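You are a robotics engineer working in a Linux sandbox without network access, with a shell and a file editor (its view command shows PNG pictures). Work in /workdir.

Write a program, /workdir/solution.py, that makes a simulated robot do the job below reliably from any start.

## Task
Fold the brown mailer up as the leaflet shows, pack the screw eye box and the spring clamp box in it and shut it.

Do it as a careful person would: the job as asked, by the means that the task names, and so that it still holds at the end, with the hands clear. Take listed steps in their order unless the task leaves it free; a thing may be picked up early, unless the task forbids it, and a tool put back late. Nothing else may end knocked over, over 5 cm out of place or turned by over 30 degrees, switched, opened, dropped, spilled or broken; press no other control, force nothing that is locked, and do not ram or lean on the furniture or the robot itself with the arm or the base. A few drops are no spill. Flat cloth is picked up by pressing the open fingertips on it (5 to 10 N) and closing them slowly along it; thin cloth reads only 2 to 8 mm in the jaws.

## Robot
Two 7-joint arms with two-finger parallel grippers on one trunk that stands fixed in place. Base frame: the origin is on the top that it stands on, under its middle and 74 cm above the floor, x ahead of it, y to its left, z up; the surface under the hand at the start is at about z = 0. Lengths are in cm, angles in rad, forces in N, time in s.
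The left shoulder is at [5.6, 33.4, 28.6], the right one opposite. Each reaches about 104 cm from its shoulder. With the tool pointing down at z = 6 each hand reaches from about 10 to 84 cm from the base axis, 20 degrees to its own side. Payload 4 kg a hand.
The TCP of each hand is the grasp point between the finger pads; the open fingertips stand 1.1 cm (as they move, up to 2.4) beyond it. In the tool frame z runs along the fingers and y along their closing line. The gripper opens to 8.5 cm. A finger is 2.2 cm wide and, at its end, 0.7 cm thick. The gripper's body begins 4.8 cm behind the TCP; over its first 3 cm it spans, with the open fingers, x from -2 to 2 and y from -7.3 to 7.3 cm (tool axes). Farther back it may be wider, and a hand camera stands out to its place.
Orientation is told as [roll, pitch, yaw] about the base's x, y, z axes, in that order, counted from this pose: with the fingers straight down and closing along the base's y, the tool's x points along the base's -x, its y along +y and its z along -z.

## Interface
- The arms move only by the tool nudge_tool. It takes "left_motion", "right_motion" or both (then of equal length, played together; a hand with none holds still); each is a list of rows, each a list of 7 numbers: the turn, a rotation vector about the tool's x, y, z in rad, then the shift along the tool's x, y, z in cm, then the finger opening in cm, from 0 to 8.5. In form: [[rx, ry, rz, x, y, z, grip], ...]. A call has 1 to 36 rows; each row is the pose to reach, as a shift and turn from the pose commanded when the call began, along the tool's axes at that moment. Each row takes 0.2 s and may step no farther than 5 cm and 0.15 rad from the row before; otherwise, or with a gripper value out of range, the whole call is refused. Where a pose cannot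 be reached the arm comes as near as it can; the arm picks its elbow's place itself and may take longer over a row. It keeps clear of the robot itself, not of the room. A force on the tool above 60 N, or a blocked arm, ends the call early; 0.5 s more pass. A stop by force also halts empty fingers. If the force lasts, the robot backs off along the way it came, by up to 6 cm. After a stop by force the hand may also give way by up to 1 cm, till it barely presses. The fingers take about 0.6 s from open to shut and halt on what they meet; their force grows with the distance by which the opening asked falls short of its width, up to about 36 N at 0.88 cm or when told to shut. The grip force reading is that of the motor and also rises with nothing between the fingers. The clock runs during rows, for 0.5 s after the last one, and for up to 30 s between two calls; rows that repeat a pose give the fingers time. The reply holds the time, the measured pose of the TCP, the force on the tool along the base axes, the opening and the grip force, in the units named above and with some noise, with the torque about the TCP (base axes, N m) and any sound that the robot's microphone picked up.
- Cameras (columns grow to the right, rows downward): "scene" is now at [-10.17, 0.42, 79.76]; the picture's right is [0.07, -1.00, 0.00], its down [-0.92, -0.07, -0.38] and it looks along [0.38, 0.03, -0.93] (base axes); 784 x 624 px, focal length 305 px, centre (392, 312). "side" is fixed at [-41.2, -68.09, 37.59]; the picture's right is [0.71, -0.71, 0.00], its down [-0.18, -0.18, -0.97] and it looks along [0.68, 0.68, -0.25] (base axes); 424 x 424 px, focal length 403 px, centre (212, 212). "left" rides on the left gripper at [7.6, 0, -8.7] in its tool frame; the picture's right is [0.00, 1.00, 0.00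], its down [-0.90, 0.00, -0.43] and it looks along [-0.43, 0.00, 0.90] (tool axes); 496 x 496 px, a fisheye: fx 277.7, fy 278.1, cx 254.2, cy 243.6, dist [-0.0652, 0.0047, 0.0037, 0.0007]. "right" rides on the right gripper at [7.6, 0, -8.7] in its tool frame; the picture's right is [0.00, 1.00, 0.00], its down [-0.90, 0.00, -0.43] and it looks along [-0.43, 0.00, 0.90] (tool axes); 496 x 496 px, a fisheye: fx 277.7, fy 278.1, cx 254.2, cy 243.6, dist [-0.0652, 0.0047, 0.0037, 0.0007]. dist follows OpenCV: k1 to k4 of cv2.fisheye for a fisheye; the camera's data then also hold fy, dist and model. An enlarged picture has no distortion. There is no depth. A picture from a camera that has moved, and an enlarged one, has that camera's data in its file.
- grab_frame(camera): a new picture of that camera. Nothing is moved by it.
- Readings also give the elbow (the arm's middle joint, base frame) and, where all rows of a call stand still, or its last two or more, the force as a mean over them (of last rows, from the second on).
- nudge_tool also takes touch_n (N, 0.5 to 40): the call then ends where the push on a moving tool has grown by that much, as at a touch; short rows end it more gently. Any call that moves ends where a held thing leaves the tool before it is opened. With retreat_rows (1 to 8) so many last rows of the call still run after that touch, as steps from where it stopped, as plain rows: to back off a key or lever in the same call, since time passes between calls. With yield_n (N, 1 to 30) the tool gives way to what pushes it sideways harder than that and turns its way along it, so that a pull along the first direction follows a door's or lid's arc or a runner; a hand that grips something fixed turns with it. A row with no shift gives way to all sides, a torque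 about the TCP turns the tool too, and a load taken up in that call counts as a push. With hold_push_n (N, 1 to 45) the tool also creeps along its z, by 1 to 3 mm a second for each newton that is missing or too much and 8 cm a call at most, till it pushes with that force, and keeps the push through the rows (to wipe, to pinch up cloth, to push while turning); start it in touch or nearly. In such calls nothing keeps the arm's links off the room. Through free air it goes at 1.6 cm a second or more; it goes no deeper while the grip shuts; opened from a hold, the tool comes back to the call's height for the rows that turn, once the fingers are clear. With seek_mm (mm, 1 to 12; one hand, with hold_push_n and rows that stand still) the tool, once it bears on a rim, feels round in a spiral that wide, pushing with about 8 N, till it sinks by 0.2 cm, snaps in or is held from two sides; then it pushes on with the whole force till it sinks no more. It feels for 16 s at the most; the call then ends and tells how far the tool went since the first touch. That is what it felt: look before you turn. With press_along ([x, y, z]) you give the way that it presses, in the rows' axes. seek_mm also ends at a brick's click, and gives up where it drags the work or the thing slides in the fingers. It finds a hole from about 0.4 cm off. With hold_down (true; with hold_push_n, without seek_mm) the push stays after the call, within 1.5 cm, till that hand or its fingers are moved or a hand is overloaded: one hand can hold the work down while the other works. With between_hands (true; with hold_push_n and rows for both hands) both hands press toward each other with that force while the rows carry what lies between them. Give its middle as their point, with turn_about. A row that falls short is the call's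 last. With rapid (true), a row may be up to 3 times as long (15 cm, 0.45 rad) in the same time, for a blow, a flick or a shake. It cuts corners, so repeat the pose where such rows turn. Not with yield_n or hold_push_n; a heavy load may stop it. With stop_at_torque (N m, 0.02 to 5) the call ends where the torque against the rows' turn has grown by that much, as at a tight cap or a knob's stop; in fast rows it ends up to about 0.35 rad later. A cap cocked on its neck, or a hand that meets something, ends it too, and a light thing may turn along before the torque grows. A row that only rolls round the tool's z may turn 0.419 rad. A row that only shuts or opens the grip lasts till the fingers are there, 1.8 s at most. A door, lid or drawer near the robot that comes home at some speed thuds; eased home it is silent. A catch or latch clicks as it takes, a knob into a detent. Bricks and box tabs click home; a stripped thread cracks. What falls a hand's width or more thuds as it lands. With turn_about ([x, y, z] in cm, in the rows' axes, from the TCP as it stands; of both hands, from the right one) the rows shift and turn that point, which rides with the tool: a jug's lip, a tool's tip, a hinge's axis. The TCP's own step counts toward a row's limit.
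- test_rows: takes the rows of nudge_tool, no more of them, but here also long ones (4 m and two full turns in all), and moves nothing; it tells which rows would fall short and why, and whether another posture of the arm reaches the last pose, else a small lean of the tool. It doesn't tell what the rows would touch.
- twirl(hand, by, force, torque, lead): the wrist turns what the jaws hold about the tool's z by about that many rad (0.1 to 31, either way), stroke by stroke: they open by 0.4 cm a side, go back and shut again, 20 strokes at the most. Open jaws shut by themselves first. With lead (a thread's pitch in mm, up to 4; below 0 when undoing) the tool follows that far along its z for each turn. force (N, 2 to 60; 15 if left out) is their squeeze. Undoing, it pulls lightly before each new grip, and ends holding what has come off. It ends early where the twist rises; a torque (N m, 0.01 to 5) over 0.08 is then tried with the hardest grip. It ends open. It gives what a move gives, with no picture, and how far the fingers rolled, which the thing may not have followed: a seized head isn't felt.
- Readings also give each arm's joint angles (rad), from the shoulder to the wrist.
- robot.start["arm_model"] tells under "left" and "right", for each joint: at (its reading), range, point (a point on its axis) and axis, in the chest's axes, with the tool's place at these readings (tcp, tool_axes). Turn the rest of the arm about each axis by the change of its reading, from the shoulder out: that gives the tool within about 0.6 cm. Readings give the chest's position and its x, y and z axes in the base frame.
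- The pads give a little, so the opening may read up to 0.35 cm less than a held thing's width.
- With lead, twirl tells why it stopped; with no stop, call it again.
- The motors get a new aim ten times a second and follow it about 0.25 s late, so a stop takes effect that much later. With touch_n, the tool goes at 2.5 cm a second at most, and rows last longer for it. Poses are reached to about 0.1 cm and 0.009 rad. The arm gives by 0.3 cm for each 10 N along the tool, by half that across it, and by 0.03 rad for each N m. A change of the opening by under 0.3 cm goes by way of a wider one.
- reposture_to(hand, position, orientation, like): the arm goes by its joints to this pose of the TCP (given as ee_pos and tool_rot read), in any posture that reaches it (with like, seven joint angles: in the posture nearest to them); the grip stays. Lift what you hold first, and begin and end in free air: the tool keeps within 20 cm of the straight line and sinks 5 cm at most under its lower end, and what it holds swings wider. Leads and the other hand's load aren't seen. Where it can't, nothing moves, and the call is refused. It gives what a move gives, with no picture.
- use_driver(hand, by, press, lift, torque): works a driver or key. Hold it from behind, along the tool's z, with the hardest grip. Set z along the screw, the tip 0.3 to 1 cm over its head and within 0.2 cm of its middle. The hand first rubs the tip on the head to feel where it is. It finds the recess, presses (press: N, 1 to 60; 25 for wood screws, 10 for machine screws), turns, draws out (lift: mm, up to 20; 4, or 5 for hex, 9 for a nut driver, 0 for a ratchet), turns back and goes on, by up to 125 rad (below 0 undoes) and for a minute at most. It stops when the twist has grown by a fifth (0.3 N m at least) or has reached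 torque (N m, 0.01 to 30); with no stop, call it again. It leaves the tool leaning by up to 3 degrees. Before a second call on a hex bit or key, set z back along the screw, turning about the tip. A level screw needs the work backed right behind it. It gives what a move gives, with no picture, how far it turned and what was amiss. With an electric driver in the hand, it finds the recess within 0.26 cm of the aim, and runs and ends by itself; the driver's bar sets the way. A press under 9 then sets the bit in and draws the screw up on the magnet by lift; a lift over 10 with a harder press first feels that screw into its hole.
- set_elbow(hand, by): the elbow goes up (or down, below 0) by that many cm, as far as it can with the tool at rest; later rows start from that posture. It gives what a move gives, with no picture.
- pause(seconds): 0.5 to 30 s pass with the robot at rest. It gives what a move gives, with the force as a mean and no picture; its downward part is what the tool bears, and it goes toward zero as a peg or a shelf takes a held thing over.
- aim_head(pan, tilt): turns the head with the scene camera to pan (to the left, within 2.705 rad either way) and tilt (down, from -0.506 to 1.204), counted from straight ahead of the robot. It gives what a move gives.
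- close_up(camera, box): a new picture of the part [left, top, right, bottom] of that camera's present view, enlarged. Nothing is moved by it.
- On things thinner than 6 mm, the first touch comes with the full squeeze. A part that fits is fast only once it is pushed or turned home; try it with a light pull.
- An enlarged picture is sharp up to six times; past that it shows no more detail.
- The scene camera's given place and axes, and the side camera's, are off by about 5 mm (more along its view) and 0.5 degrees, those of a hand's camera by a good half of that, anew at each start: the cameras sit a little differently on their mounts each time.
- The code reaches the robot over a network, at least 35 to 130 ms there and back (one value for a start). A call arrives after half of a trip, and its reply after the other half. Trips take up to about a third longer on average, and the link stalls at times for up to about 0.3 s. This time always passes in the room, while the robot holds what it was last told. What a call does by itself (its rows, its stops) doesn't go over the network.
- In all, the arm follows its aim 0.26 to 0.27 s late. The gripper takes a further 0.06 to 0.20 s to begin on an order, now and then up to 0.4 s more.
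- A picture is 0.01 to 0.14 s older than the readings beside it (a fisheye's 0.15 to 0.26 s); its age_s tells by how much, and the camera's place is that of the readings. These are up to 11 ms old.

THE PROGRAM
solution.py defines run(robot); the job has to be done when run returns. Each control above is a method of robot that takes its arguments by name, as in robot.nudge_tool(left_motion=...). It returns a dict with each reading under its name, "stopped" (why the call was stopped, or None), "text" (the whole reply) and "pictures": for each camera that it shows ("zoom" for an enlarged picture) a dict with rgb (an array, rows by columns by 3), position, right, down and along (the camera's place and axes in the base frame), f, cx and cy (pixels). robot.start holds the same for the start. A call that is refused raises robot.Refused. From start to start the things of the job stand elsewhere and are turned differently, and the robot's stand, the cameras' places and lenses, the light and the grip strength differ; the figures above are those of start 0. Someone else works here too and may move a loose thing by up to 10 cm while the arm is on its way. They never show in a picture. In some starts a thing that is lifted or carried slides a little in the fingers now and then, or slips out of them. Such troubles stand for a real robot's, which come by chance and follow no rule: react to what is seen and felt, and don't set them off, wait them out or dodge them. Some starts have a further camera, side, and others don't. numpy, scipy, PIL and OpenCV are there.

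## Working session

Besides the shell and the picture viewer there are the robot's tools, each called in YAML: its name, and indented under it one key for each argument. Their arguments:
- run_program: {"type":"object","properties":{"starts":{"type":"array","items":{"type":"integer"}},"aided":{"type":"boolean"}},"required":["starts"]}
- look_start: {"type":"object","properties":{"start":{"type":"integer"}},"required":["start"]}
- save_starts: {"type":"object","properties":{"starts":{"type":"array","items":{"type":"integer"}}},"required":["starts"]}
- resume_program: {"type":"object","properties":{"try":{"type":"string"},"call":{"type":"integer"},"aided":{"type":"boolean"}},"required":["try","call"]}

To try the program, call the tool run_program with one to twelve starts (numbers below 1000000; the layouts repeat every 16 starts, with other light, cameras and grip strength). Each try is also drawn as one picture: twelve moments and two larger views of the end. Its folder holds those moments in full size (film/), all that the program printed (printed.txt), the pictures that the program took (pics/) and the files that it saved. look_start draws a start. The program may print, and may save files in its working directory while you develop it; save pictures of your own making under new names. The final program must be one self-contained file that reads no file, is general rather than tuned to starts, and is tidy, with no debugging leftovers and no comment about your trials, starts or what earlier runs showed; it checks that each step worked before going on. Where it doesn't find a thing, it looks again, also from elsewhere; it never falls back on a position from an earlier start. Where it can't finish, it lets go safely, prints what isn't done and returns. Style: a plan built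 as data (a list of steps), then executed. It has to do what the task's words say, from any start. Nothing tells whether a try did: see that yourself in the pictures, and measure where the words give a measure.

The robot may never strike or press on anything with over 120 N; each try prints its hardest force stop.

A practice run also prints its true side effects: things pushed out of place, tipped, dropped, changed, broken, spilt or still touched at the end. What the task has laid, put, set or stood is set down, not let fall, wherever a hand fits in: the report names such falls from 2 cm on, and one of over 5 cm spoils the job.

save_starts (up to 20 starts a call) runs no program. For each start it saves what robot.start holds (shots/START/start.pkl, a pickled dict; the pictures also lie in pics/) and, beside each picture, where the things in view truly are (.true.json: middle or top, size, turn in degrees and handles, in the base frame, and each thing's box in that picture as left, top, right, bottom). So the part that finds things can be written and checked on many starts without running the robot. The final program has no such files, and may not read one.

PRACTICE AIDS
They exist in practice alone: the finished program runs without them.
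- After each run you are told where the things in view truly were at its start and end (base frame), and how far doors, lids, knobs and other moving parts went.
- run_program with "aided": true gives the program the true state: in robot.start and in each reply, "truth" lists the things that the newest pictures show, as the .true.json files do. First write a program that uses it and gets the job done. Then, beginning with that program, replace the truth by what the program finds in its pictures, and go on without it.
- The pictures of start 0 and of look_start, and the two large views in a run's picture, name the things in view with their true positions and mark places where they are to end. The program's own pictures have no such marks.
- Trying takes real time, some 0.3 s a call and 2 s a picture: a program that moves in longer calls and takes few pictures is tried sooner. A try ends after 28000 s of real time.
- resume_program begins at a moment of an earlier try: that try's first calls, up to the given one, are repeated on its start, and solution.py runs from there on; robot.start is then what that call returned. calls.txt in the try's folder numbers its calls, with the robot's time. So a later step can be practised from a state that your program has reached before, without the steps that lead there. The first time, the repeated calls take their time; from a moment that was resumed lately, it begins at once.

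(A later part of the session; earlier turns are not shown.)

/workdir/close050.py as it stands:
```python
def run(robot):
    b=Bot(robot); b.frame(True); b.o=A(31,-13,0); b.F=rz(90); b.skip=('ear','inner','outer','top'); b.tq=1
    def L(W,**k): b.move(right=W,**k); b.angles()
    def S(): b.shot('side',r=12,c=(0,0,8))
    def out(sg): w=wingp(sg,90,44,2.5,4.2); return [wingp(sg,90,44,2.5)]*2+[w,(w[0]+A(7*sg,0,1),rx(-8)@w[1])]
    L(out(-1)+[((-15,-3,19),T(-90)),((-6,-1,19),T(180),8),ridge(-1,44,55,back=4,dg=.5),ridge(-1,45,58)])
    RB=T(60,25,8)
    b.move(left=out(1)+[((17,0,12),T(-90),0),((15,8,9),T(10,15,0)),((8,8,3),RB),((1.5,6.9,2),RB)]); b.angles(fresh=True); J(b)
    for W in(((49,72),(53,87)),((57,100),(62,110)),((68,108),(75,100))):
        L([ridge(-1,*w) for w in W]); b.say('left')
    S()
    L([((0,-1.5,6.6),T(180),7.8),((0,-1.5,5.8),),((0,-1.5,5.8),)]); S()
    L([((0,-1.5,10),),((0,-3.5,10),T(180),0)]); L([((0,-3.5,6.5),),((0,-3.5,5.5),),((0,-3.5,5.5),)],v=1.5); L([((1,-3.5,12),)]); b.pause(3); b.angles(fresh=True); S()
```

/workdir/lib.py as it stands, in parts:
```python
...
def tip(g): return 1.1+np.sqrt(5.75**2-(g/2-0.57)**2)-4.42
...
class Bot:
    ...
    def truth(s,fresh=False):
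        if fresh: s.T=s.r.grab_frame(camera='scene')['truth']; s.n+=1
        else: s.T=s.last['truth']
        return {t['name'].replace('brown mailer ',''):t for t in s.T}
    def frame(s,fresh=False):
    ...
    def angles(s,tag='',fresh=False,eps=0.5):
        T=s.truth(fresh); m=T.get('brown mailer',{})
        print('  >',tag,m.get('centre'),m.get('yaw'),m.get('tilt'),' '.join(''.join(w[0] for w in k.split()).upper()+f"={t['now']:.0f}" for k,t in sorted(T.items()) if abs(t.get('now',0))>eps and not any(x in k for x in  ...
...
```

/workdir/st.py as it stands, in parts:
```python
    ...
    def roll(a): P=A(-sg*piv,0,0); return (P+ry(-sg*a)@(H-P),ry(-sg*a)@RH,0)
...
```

```bash
cd /workdir; mkdir -p old src; cp lib.py geo.py st.py close050.py old/; cat > src/a_base.py <<'E'
"""Fold a roll-end mailer with two hands, pack two small boxes in it and shut it.

Lengths are in cm and angles in degrees. The mailer's frame has its origin under the middle of
its floor, u along the front wall, v toward the lid and z up. A pose is (x, y, yaw).
"""
import itertools
from collections import namedtuple

import cv2
import numpy as np
from scipy import ndimage, sparse
from scipy.sparse.csgraph import dijkstra
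from scipy.spatial.transform import Rotation


class Trouble(Exception):
    """A step did not have its effect."""


# ---------------------------------------------------------------- geometry

def vec(*values):
    return np.array(values, float)


def sin(a):
    return np.sin(np.radians(a))


def cos(a):
    return np.cos(np.radians(a))


def wrap(a):
    return (a + 180) % 360 - 180


def norm(v):
    return np.linalg.norm(v, axis=-1)


def unit(v):
    return v / np.maximum(norm(v), 1e-9)[..., None]


def dot(a, b):
    return (a * b).sum(-1)


def heading(v):
    return np.degrees(np.arctan2(v[..., 1], v[..., 0]))


def turn(rotvec):
    return Rotation.from_rotvec(rotvec, degrees=True).as_matrix()


def rx(a):
    return turn([a, 0, 0])


def ry(a):
    return turn([0, a, 0])


def rz(a):
    return turn(np.multiply.outer(a, [0, 0, 1.0]))


def to_world(pose, points):
    """Points (n, 3) of a thing at one pose (3,) or at many (m, 3)."""
    pose, points = np.asarray(pose, float), np.asarray(points, float)
    moved = points @ np.swapaxes(rz(pose[..., 2]), -1, -2)
    origin = pose * [1, 1, 0]
    return moved + (origin[:, None] if pose.ndim > 1 else origin)


def to_local(pose, points):
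    return (points - pose * [1, 1, 0]) @ rz(pose[2])


def along_outline(corners, pitch, trim=0.0):
    """Points on a closed outline, and the direction of the outline at each."""
    points, directions = [], []
    for a, b in zip(corners, np.roll(corners, -1, 0)):
        length = norm(b - a)
        if length > 2 * trim:
            for s in np.linspace(trim, length - trim, int((length - 2 * trim) / pitch) + 2):
                points.append(a + unit(b - a) * s)
                directions.append(unit(b - a))
    return np.array(points), np.array(directions)


UP = vec(0, 0, 1)

# ---------------------------------------------------------------- the things

CARD = 0.3
Panel = namedtuple("Panel", "parent hinge axis outline")


def rectangle(u0, u1, v0, v1):
    return [(u0, v0), (u1, v0), (u1, v1), (u0, v1)]


def blank_panels():
    panels = {
        "floor": Panel(None, None, None, rectangle(-9.3, 9.3, -5.4, 5.4)),
        "front": Panel("floor", (0, -5.4), (-1, 0), rectangle(-9, 9, -10.8, -5.4)),
        "back": Panel("floor", (0, 5.4), (1, 0), rectangle(-9, 9, 5.4, 10.9)),
        "lid": Panel("back", (0, 10.9), (1, 0), rectangle(-8.2, 8.2, 10.9, 21.3)),
        "flap": Panel("lid", (0, 21.3), (1, 0), [(-7.7, 21.3), (7.7, 21.3), (7.7, 24.3), (7.1, 25.4),
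                                                 (6, 26), (-6, 26), (-7.1, 25.4), (-7.7, 24.3)]),
    }
    ear = np.array([(9, 5.7), (13.85, 5.7), (13.85, 9.1), (11.4, 10.5), (9, 10.6)])
    wing = [(8.2, 11.1), (9.5, 11.4), (10.5, 12.2), (12.7, 15.5), (12.7, 18.9), (8.2, 20.5)]
    inner = [(15.5, -5.1), (20.6, -4.8), (20.6, -3.8), (20.9, -3.8), (20.9, -1.85), (20.6, -1.85)]
    inner += [(u, -v) for u, v in inner[::-1]]
    for s in (1, -1):
        for name, parent, u, outline in (
                ("front ear", "front", 9, ear * [1, -1]), ("back ear", "back", 9, ear), ("wing", "lid", 8.2, wing),
                ("outer", "floor", 9.3, rectangle(9.3, 14.8, -5.5, 5.5)),
                ("top", ("outer", s), 14.8, rectangle(14.8, 15.5, -5.3, 5.3)), ("inner", ("top", s), 15.5, inner)):
            panels[name, s] = Panel(parent, (s * u, 0), (0, -s), np.array(outline) * [s, 1])
    return panels


PANELS = blank_panels()
BOXES = {"screw eye box": (9.2, 4.6, 2.0), "spring clamp box": (7.6, 4.2, 1.8)}


def panel_corners(name, folds, z=CARD / 2):
    """The outline of a panel in the mailer's frame, with the creases at the given angles."""
    outline = np.array(PANELS[name].outline, float)
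    points = np.c_[outline, np.full(len(outline), z)]
    while PANELS[name].parent:
        panel = PANELS[name]
        hinge = vec(*panel.hinge, CARD / 2)
        points = (points - hinge) @ turn(vec(*panel.axis, 0) * folds.get(name, 0)).T + hinge
        name = panel.parent
    return points

E
cat > t2.py <<'E'
import pickle,json
exec(open('src/a_base.py').read())
def proj(k,P):
    q=(P-k['position'])@np.array([k['right'],k['down'],k['along']]).T; xy=q[...,:2]/q[...,2:]
    if k.get('model')=='fisheye':
        r=norm(xy); t=np.arctan(r); xy=xy*(t*np.polyval([*k['dist'][::-1],1],t*t)/r)[...,None]
    return xy*[k['f'],k.get('fy',k['f'])]+[k['cx'],k['cy']]
G=np.stack(np.meshgrid(np.arange(-26,26,.125),np.arange(30,-15,-.125),[.3]),-1)[:,:,0]
M=np.zeros(G.shape[:2],'u1')
for n in PANELS: cv2.fillPoly(M,[((panel_corners(n,{})[:,:2]*[1,-1]+[26,30])*8).round().astype('i4')],1)
inn=cv2.erode(M,np.ones((17,17)))>0; out=cv2.dilate(M,np.ones((17,17)))==0
ims=[];S=[]
for i in range(32):
    t=pickle.load(open(f'shots/{i}/start.pkl','rb')); m=json.load(open(f'shots/{i}/pics/000_scene.true.json'))['things'][0]
    for c in('scene','left','right'):
        k=t['pictures'][c]; px=proj(k,to_world(vec(*m['centre'][:2],m['yaw']),G)).astype('f4')
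        o=cv2.remap(k['rgb'],px,None,1); im=cv2.GaussianBlur(o.astype('f4'),(0,0),1.5)+4
        r=np.log(im[...,0]/im[...,1]); b=np.log(im[...,2]/im[...,1]); a=inn&(r>.1)&(b<-.2); g=out&(r<-.07)
        if a.sum()>9000: S.append([c=='scene',np.median(r[g]),np.median(b[g]),*np.percentile(r[a],[10,50,90])-np.median(r[g]),*np.percentile(b[a],[10,50,90])-np.median(b[g]),np.median(im[a][:,0])])
        if i in(2,10,14,29): ims.append(o[...,::-1])
S=np.array(S); np.set_printoptions(precision=2,suppress=True)
for s in(1,0): print(np.percentile(S[S[:,0]==s][:,1:],[0,50,100],axis=0))
cv2.imwrite('v/a.jpg',np.hstack([np.vstack(ims[i:i+3]) for i in range(0,12,3)]))
print(t['pictures']['scene'].keys())
E
python3 t2.py
```

```text
[[ -0.26  -0.17   0.31   0.34   0.34  -0.2   -0.17  -0.14 121.62]
 [ -0.21  -0.11   0.35   0.35   0.37  -0.16  -0.15  -0.13 152.99]
 [ -0.15  -0.06   0.36   0.37   0.39  -0.15  -0.14  -0.13 179.72]]
[[ -0.25  -0.23   0.29   0.3    0.32  -0.2   -0.16  -0.14 143.49]
 [ -0.19  -0.12   0.33   0.34   0.34  -0.15  -0.14  -0.13 179.07]
 [ -0.09  -0.06   0.36   0.37   0.4   -0.14  -0.12  -0.1  241.81]]
dict_keys(['position', 'right', 'down', 'along', 'f', 'cx', 'cy', 'age_s', 'rgb'])
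```

View /workdir/v/a.jpg

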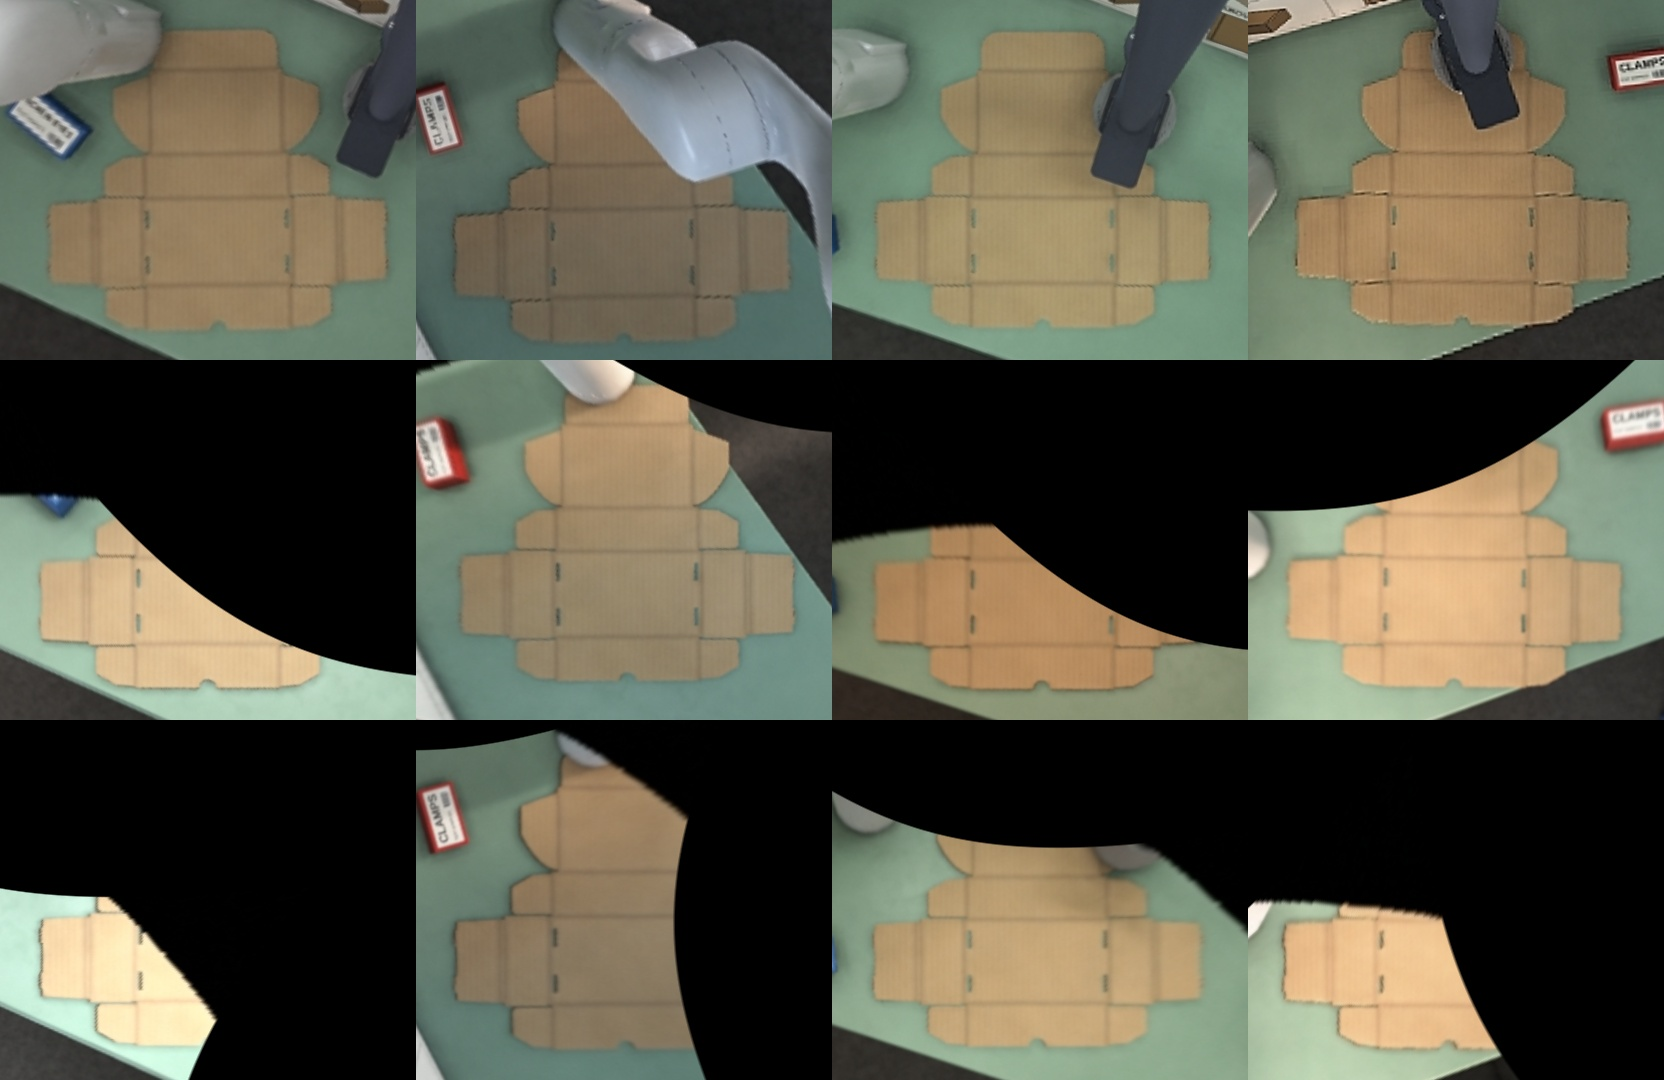

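```bash
cd /workdir
cat > src/b_vision.py <<'E'

def box_faces(length, width, height):
    ring = np.array(rectangle(-length / 2, length / 2, -width / 2, width / 2))
    low, high = np.c_[ring, np.zeros(4)], np.c_[ring, np.full(4, height)]
    return [high] + [np.array([low[i - 1], low[i], high[i], high[i - 1]]) for i in range(4)]


class Shape:
    """Flat faces of one colour. Only the firm ones are known well enough to measure by."""

    def __init__(self, colour, firm, loose=()):
        self.colour = colour
        self.outlines = [along_outline(face, 1.5)[0] for face in (*firm, *loose)]
        self.cloud = np.vstack(self.outlines)
        parts = []
        for face in firm:
            points, directions = along_outline(face, 0.7, 0.5)
            inward = face.mean(0) - points
            parts.append((points, directions, unit(inward - directions * dot(inward, directions)[:, None])))
        self.edge, self.tangent, self.inward = (np.vstack(part) for part in zip(*parts))


def mailer_shape(folds):
    """Creases that are flat, held or locked at a right angle are firm; the others rest anywhere."""
    def firm(name):
        return name is None or (folds.get(name, 0) in (0, 90) and firm(PANELS[name].parent))

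    faces = {True: [], False: []}
    for name in PANELS:
        faces[firm(name)] += [panel_corners(name, folds, z) for z in (0, CARD)]
    return Shape("card", faces[True], faces[False])


def box_shape(name):
    return Shape(name, box_faces(*BOXES[name]))


# ---------------------------------------------------------------- seeing

CAMERAS = ("scene", "left", "right")


class Picture:
    def __init__(self, camera, data):
        self.camera, self.data = camera, data
        self.position = np.array(data["position"], float)
        self.axes = np.array([data["right"], data["down"], data["along"]], float)
        rgb = cv2.GaussianBlur(np.asarray(data["rgb"], np.float32), (0, 0), 1.0) + 6
        self.light = rgb.mean(2)
        self.tint = np.log(rgb[..., [0, 2]] / rgb[..., [1]])
        green = (self.tint.sum(2) < -0.2) & (self.tint[..., 0] < -0.05) & (self.light > 50)
        table_tint = np.median(self.tint[green], 0) if green.sum() > 500 else (-0.2, -0.11)
        red, blue = np.moveaxis(self.tint - table_tint, 2, 0)
        self.masks = {
            "table": (abs(red + blue) < 0.12) & (abs(red - blue) < 0.27) & (red < 0.16) & (self.light > 30),
            "card": (red - blue > 0.3) & (red > 0.2) & (red < 0.7) & (red + blue < 0.36) & (self.light > 30),
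            "screw eye box": (blue > 0.38) & (blue - red > 0.42) & (self.light > 25),
            "spring clamp box": (red > 0.62) & (red + blue > 0.62) & (self.light > 25),
        }

    def project(self, points, error=np.zeros(6)):
        """Pixels of points, for a camera that sits off by this shift and turn along its own axes."""
        data = self.data
        seen = ((points - self.position) @ self.axes.T - error[:3]) @ turn(error[3:])
        flat = seen[..., :2] / np.maximum(seen[..., 2:], 1e-3)
        if data.get("model") == "fisheye":
            angle = np.arctan(norm(flat))
            flat = unit(flat) * (angle * np.polyval([*data["dist"][::-1], 1], angle ** 2))[..., None]
        return np.clip(flat * [data["f"], data.get("fy", data["f"])] + [data["cx"], data["cy"]], -9000, 9000)

    def on_plane(self, pixel, z):
        data = self.data
        flat = (pixel - vec(data["cx"], data["cy"])) / data["f"]
        if data.get("model") == "fisheye":
            angles = np.linspace(0, 1.5, 100)
            radii = angles * np.polyval([*data["dist"][::-1], 1], angles ** 2)
            flat = unit(flat) * np.tan(np.interp(norm(flat), radii, angles))
        ray = vec(*flat, 1) @ self.axes
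        return self.position + ray * (z - self.position[2]) / min(ray[2], -1e-3)

    def scale(self, points):
        return self.data["f"] / norm(points - self.position)


def sample(image, pixels, order=0):
    return ndimage.map_coordinates(image.astype(np.float32), [pixels[..., 1], pixels[..., 0]], order=order)


def pose_grid(xs, ys, yaws):
    return np.stack(np.meshgrid(xs, ys, yaws, indexing="ij"), -1).reshape(-1, 3).astype(float)


class Gauge:
    """Finds poses in pictures, and learns from them how the cameras sit on their mounts."""

    def __init__(self):
        self.errors = np.zeros((3, 6))
        self.spread = np.diag(np.square([0.5, 0.5, 1, 0.5, 0.5, 0.5] + [0.3, 0.3, 0.5, 0.3, 0.3, 0.3] * 2))

    def error(self, picture):
        return self.errors[CAMERAS.index(picture.camera)]

    def cover(self, pictures, colour, points):
        """For each picture, which of the points show this colour, and which the bare table."""
        pixels = [picture.project(points, self.error(picture)) for picture in pictures]
        return [np.array([sample(picture.masks[kind], px) for picture, px in zip(pictures, pixels)])
                for kind in (colour, "table")]

    def search(self, pictures, shape, around, reach, swing):
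        """The pose near this one at which the shape covers most of its colour and least of the table."""
        points = (shape.edge + 0.25 * shape.inward)[::max(1, len(shape.edge) // 130)]
        step, turn_step = reach / 7, max(swing / 24, 5)
        for _ in range(2):
            shifts = np.arange(-reach, reach + 1e-6, step)
            poses = around + pose_grid(shifts, shifts, np.arange(-swing, swing + 1e-6, turn_step))
            own, table = self.cover(pictures, shape.colour, to_world(poses, points))
            around = poses[(own - 2 * table).mean((0, 2)).argmax()]
            reach, swing, step, turn_step = step, turn_step, step / 4, turn_step / 4
        return around

    def edges(self, picture, error, shape, pose, reach):
        """Outline points that meet the table in the picture: point, outward normal and pixel found."""
        def project(points):
            return picture.project(to_world(pose, points), error)

        pixels = project(shape.edge)
        normal = unit(project(shape.edge + 0.1 * shape.tangent) - pixels)[:, ::-1] * [1, -1]
        normal *= np.sign(dot(normal, pixels - project(shape.edge + 0.1 * shape.inward)))[:, None]
        scale = picture.scale(to_world(pose, shape.edge))[:, None]
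        drawn = np.zeros(np.multiply(picture.light.shape, 3), np.uint8)
        for outline in shape.outlines:
            cv2.fillPoly(drawn, [np.round(project(outline) * 3).astype(np.int32)], 1)
        keep = (pixels > 4).all(1) & (pixels < np.subtract(picture.light.shape[::-1], 5)).all(1)
        for gap in (0.6, 0.3 * scale, 0.6 * scale, scale):
            keep &= sample(drawn, (pixels + normal * gap) * 3) == 0
        pixels, normal, scale = pixels[keep], normal[keep], scale[keep]
        blur = np.maximum(2.5, 0.25 * scale)
        count = int(4 * reach * np.median(scale / blur)) + 5 if keep.any() else 5
        rays = pixels[:, None] + (np.arange(-count, count + 1) * blur / 4)[..., None] * normal[:, None]
        tint = np.stack([sample(picture.tint[..., i], rays, 1) for i in (0, 1)], -1)
        meets = sample(picture.masks[shape.colour], rays)[:, :-8] * sample(picture.masks["table"], rays)[:, 8:]
        change = meets * norm(tint[:, 2:-6] - tint[:, 6:-2])
        weight = change ** 2 * (abs(np.arange(change.shape[1]) - change.argmax(1)[:, None]) <= 3)
        found = weight.sum(1) > 0
        seen = (weight[..., None] * rays[:, 4:-4]).sum(1)[found] / weight.sum(1)[found, None]
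        return shape.edge[keep][found], (normal / scale)[found], seen

    def fit(self, pictures, shape, guess, learn=True):
        """Fits the outline. Gives the pose, or None where the pictures do not bear it out."""
        prior = np.r_[self.errors.ravel(), guess]
        trust = np.diag(np.r_[np.zeros(18), 1, 1, 0.1])
        trust[:18, :18] = np.linalg.inv(self.spread)
        state = prior.copy()
        for reach in (1.6, 1.0, 0.6, 0.5):
            slots = [slice(6 * CAMERAS.index(p.camera), 6 * CAMERAS.index(p.camera) + 6) for p in pictures]
            found = [self.edges(p, state[slot], shape, state[18:], reach) for p, slot in zip(pictures, slots)]

            def misses(x):
                return np.concatenate([dot(p.project(to_world(x[18:], points), x[slot]) - seen, normal)
                                       for p, slot, (points, normal, seen) in zip(pictures, slots, found)])

            slopes = np.array([misses(state + 0.01 * e) - misses(state) for e in np.eye(21)]).T / 0.01
            for _ in range(4):
                miss = misses(state)
                weighted = slopes.T * 25 / (1 + (miss / (0.25 * reach)) ** 2) ** 2
                total = trust + weighted @ slopes
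                state = state - np.linalg.solve(total, trust @ (state - prior) + weighted @ miss)
        inside = to_world(state[18:], shape.edge + 0.5 * shape.inward)
        bare = max(sample(p.masks["table"], p.project(inside, state[slot])).mean() for p, slot in zip(pictures, slots))
        self.quality = (abs(miss) < 0.15).sum(), len(miss), bare
        if (abs(miss) < 0.15).sum() < max(14, 0.55 * len(miss)) or bare > 0.07:
            return None
        if learn:
            self.errors = state[:18].reshape(3, 6)
            self.spread = np.linalg.inv(total)[:18, :18] + np.eye(18) * 0.01 ** 2
        return state[18:]

    def find(self, pictures, shape, room, area, learn=True):
        """Looks for the shape wherever a patch of its colour, of about this area in cm2, lies on the table."""
        patches = []
        for picture in pictures:
            mask = cv2.morphologyEx(picture.masks[shape.colour].astype(np.uint8), cv2.MORPH_CLOSE, np.ones((5, 5)))
            _, _, stats, middles = cv2.connectedComponentsWithStats(mask)
            for size, middle in zip(stats[1:, cv2.CC_STAT_AREA], middles[1:]):
                place = picture.on_plane(middle, 0.5)
                share = size / picture.scale(place) ** 2 / area
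                if 0.1 < share < 4 and room.inset(place) > -2:
                    patches.append((size, *place[:2]))
        for _, x, y in sorted(patches, reverse=True)[:4]:
            guess = self.search(pictures, shape, vec(x, y, 0), 0.55 * area ** 0.5, 180)
            pose = self.fit(pictures, shape, guess, learn)
            if pose is not None:
                return pose
        return None


def to_segment(points, a, b):
    t = np.clip((points - a) @ (b - a) / dot(b - a, b - a), 0, 1)
    return norm(points - a - t[..., None] * (b - a))


# The robot's own fixed parts, as capsules: two arm bases and the camera pole with its foot.
MOUNTS = [(vec(6, y, z0), vec(6, y, z1), r) for y in (33, -33) for z0, z1, r in ((0, 20, 5.2), (26, 29, 8))] + [
    (vec(0, 0, 0), vec(0, 0, 5), 5.6), (vec(-8, 0, 9), vec(4.5, 0, 9), 3.8), (vec(0, 0, 10), vec(-17, 0, 78), 3),
    (vec(-14, -5, 80), vec(-14, 5, 80), 9)]


class Room:
    """The table, the walls by it and the leaflet stand, from the scene camera's pictures."""
    LOW, SIZE = vec(-40, -100, 0), (150, 200, 85)
    STAND_WIDTH, STAND_DEPTH, STAND_HEIGHT, STAND_SLOPE = 42, 20, 27, 64

    def __init__(self, pictures, robot_balls):
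        self.cells = np.moveaxis(np.indices(self.SIZE, np.float32), 0, -1) + self.LOW.astype(np.float32)
        self.ground = ground = self.cells[:, :, 0]
        self.seen, self.green = np.zeros((2, *self.SIZE[:2]), bool)
        light = np.zeros(self.SIZE[:2])
        balls = list(robot_balls) + [(p, r) for a, b, r in MOUNTS[:-1] for p in np.linspace(a, b, 14)]
        for picture in pictures:
            pixels = picture.project(ground)
            green = sample(picture.masks["table"], pixels) > 0
            clear = sample(picture.light, pixels) > 0
            rays = unit(ground - picture.position)
            for middle, radius in balls:
                clear &= norm(np.cross(rays, middle - picture.position)) > radius + 1.5
            light[clear] = sample(picture.light, pixels)[clear]
            self.seen |= clear
            self.green |= ndimage.binary_opening(green, np.ones((3, 3)))
        labels, count = ndimage.label(ndimage.binary_dilation(self.green, iterations=8))
        self.green &= labels == 1 + np.argmax(ndimage.sum(self.green, labels, range(1, count + 1)))
        middle, size, angle = cv2.minAreaRect(ground[self.green][:, :2])
        self.sides = [(n, n @ vec(*middle, 0) + size[i % 2] / 2) for i, n in enumerate(rz(angle + 90 * np.arange(4))[..., 0])]
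        self.walls = []
        for normal, offset in self.sides:
            beyond = ground @ normal - offset
            strip = self.seen & (beyond > 2) & (beyond < 8) & (beyond > -self.inset(ground) - 0.01)
            if strip.sum() > 30 and np.median(light[strip]) > 0.75 * np.median(light[self.green & self.seen]):
                self.walls.append((normal, offset))
        self.stand = self.field = None

    def inset(self, points):
        """How far points lie inside the table's edge."""
        return np.min([offset - points @ normal for normal, offset in self.sides], 0)

    def find_stand(self, blank):
        """The stand is the large thing on the table that is not the blank; its foot is its longest border."""
        other = (self.seen & ~self.green & (self.inset(self.ground) > 1)).astype(np.uint8)
        for outline in blank:
            corners = np.round(outline - self.LOW)[:, 1::-1].astype(np.int32)
            cv2.fillPoly(other, [corners], 0)
            cv2.polylines(other, [corners], True, 0, 2)
        other = ndimage.binary_opening(other, np.ones((3, 3)))
        other &= ndimage.binary_dilation(ndimage.binary_opening(other, np.ones((8, 8))), iterations=3)
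        border = self.ground[other & ndimage.binary_dilation(self.green, iterations=2)]
        if other.sum() < 150 or len(border) < 20:
            return
        best = 0
        for yaw in range(360):
            across, depth = (border @ rz(yaw))[:, :2].T
            front = np.percentile(depth, 3)
            foot = across[depth < front + 1.5]
            if len(foot) * np.ptp(foot) > best:
                best = len(foot) * np.ptp(foot)
                half = max(np.ptp(foot) / 2, self.STAND_WIDTH - np.ptp(foot) / 2)
                self.stand = vec(*(rz(yaw) @ vec((foot.min() + foot.max()) / 2, front - 0.5, 0))[:2], yaw), half

    def map_out(self, blank):
        self.find_stand(blank)
        gaps = [to_segment(self.cells, a, b) - r for a, b, r in MOUNTS]
        gaps += [offset - self.cells @ normal for normal, offset in self.walls]
        if self.stand:
            u, v, z = np.moveaxis(to_local(self.stand[0], self.cells), -1, 0)
            side = abs(u) - self.stand[1]
            profile = np.max([z * cos(self.STAND_SLOPE) - v * sin(self.STAND_SLOPE), -v,
                              z - self.STAND_HEIGHT, v - self.STAND_DEPTH], 0)
            gaps.append(np.where((side > 0) & (profile > 0), np.hypot(side, profile), np.maximum(side, profile)))
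        self.field = np.min(gaps, 0).astype(np.float32)
        self.flat_field = np.min([np.full(self.SIZE[:2], 50)] + [gap[..., 0] for gap in gaps[len(MOUNTS):]], 0)

    def gap(self, points, card=False):
        """The distance to the nearest obstacle. Card that lies flat slides under the robot's mounts."""
        i, j, k = np.moveaxis(np.clip(np.rint(points - self.LOW).astype(int), 0, np.subtract(self.SIZE, 1)), -1, 0)
        return np.where(k < 2, self.flat_field[i, j], self.field[i, j, k]) if card else self.field[i, j, k]

E
cat > src/c_arm.py <<'E'

# ---------------------------------------------------------------- the arms

HANDS = ("left", "right")
OTHER = {"left": "right", "right": "left"}
SHOULDER = {"left": vec(6, 33, 28.6), "right": vec(6, -33, 28.6)}
UPPER_ARM, FOREARM, WRIST_TO_TCP = 42.1, 31.4, 31.0

# A hand's stance: the point between its fingertips, its tool axes and its opening.
Stance = namedtuple("Stance", "tip axes grip")


def finger_reach(grip):
    """How far the fingertips stand beyond the TCP."""
    return np.sqrt(5.75 ** 2 - (grip / 2 - 0.57) ** 2) - 3.32


def tool(camera, out=0, back=0):
    """Fingers down, the camera toward this heading, the wrist leaning toward +u and +v."""
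    return rx(-back) @ ry(out) @ rz(camera) @ np.diag([1.0, -1, -1])


def stance(tip, axes, grip=0):
    return Stance(np.array(tip, float), axes, float(grip))


def shifted(s, by=(0, 0, 0), draw=0, grip=None):
    return Stance(s.tip + by - draw * s.axes[:, 2], s.axes, s.grip if grip is None else grip)


def swung(s, rotation, about):
    return Stance(about + rotation @ (s.tip - about), rotation @ s.axes, s.grip)


def mirrored(s, side=-1):
    return Stance(s.tip * [side, 1, 1], s.axes * np.outer([side, 1, 1], [1, side, 1]), s.grip)


def placed(s, pose):
    """A stance in a thing's frame, seen from the robot, for one pose of the thing or for many."""
    return Stance(to_world(pose, s.tip[None])[..., 0, :], rz(pose[..., 2]) @ s.axes, s.grip)


def hand_balls(grip):
    """Balls round a hand: x, y in the tool's axes, height above the fingertips, radius."""
    finger = [(0, grip / 2 + 0.4, 1.2, 1.2), (0, grip / 2 + 0.6, 3.6, 1.4), (0, grip / 3 + 2.4, 6.4, 1.9),
              (0, grip / 7 + 4.6, 9.3, 1.8), (5, 2, 17.5, 2.9)]
    body = [(0, 0, 11, 3.6), (0, 0, 15, 4.1), (0, 0, 20, 4.8), (0, 0, 26.5, 5), (-3.7, 0, 12.5, 2.2), (8, 0, 12.2, 2.5)]
    return np.array(finger + [(x, -y, h, r) for x, y, h, r in finger] + body)


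class Posture:
    """An arm with its elbow up, for one stance of its hand or for many."""

    def __init__(self, hand, s, elbow=None):
        self.stance, shoulder = s, SHOULDER[hand]
        along = s.axes[..., 2]
        self.wrist = s.tip - along * (WRIST_TO_TCP + finger_reach(s.grip))
        span, line = norm(self.wrist - shoulder), unit(self.wrist - shoulder)
        across = unit(np.cross(UP, line))
        near = np.clip((span ** 2 + UPPER_ARM ** 2 - FOREARM ** 2) / (2 * span), 0, UPPER_ARM)[..., None]
        if elbow is None:
            elbow = shoulder + line * near + np.cross(line, across) * np.sqrt(UPPER_ARM ** 2 - near ** 2)
        forearm = unit(self.wrist - elbow)
        straight, aside, inward = dot(forearm, along), dot(across, along), dot(np.cross(across, forearm), along)
        level = across - (forearm + along) * (aside / np.maximum(1 + straight, 0.05))[..., None]
        twist = np.arctan2(dot(level, s.axes[..., 0]), -dot(level, s.axes[..., 1]))
        roll = np.arctan2(np.clip(aside, -0.25, 0.25) - aside, abs(inward) + 0.05) * np.tanh(8 * inward + 1)
        self.last_joint = wrap(np.degrees(twist - roll))
        bend = np.degrees(np.arccos(np.clip(straight, -1, 1)))
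        self.slack = np.min([span - 24.6, 71.5 - span, (112 - bend) / 3, (168 - abs(self.last_joint)) / 7,
                             (150 - abs(heading(line))) / 7, norm((self.wrist - shoulder)[..., :2]) - 9], 0)
        self.limbs = np.stack([s.tip - along * 19, s.tip - along * 26] + list(np.linspace(self.wrist, elbow, 5))
                              + list(np.linspace(elbow, shoulder, 5)[1:3]), -2)
        self.limb_radii = vec(4.6, 4.6, 4.8, 5, 5, 5.5, 6.5, 6.5, 6.5)

    def balls(self):
        hand = hand_balls(self.stance.grip)
        middles = self.stance.tip[..., None, :] + (hand[:, :3] * [1, 1, -1]) @ np.swapaxes(self.stance.axes, -1, -2)
        return np.concatenate([middles, self.limbs[..., 2:, :]], -2), np.r_[hand[:, 3], self.limb_radii[2:] + 1]

    def room_slack(self, room):
        """The least margin, in about cm, to the ends of the joints and to the room."""
        middles, radii = self.balls()
        return np.minimum(self.slack, (room.gap(middles) - radii).min(-1) - 0.5)


def ball_gap(a, a_radii, b, b_radii):
    return (norm(a[..., :, None, :] - b[..., None, :, :]) - a_radii[:, None] - b_radii).min((-1, -2))

E
cat > off.py <<'E'
import pickle,json,glob,time,sys
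for f in sorted(glob.glob('src/*.py')): exec(compile(open(f).read(),f,'exec'))
np.set_printoptions(precision=2,suppress=True,linewidth=200)
def load(i):
    t=pickle.load(open(f'shots/{i}/start.pkl','rb')); th={}
    for f in glob.glob(f'shots/{i}/pics/*.true.json')+glob.glob(f'shots/{(i+16)%32}/pics/*.true.json'):
        for x in json.load(open(f))['things']:
            if 'yaw' in x and 'centre' in x: th[x['name']]=vec(*x['centre'][:2],x['yaw'])
    pics=[Picture(c,t['pictures'][c]) for c in CAMERAS]; balls=[]
    for h in HANDS:
        R=Rotation.from_euler('xyz',t[h+'_tool_rot']).as_matrix()@np.diag([-1.,1,-1])
        balls+=zip(*Posture(h,Stance(vec(*t[h+'_ee_pos'])+R[:,2]*1.1,R,8.5),vec(*t[h+'_elbow'])).balls())
    return t,th,pics,Room(pics[:1],balls)
def dif(a,b,m=360): return None if a is None else np.r_[(a-b)[:2],(a[2]-b[2]+m/2)%m-m/2].round(1)
E
cat > t3.py <<'E'
exec(open('off.py').read())
Q=np.vstack([np.loadtxt(f) for f in sorted(glob.glob('runs/0[45]*_start*/q.txt'))]); E=[]
for r in Q:
    R=Rotation.from_euler('xyz',r[4:7]).as_matrix()@np.diag([-1.,1,-1]); p=Posture(HANDS[int(1-r[0])],Stance(r[1:4]+R[:,2]*2.4,R,0))
    E.append(wrap(p.last_joint+np.degrees(r[13])*(1 if r[0] else -1)))
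print(np.percentile(E,[0,5,50,95,100]))
for i in range(32):
    t0=time.time(); t,th,pics,room=load(i); g=Gauge(); sh=mailer_shape({})
    p=g.find(pics,sh,room,900); q=g.quality; room.find_stand([to_world(p if p is not None else th['brown mailer'],o) for o in sh.outlines])
    L=th.get('leaflet'); L=None if L is None or room.stand is None else dif(room.stand[0],vec(*to_world(L,[[0,-9.65,0]])[0,:2],L[2]))
    print(i,dif(p,th['brown mailer']),'%d/%d %.2f'%q,*[dif(g.find(pics,box_shape(n),room,40,False),th[n],180) for n in BOXES],'T',*[round(o) for n,o in room.sides],'W',*[round(heading(n)) for n,o in room.walls],'S',L,room.stand and round(room.stand[1]),round(time.time()-t0))
E
python3 t3.py
```

```text
[-68.79 -45.55   0.05  70.67 163.57]Traceback (most recent call last):
  File "/workdir/t3.py", line 8, in <module>
    t0=time.time(); t,th,pics,room=load(i); g=Gauge(); sh=mailer_shape({})
                                   ~~~~^^^
  File "<string>", line 13, in load
  File "src/b_vision.py", line 231, in __init__
    middle, size, angle = cv2.minAreaRect(ground[self.green][:, :2])
                          ~~~~~~~~~~~~~~~^^^^^^^^^^^^^^^^^^^^^^^^^^^
cv2.error: OpenCV(4.12.0) /io/opencv/modules/imgproc/src/convhull.cpp:143: error: (-215:Assertion failed) total >= 0 && (depth == CV_32F || depth == CV_32S) in function 'convexHull'
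```

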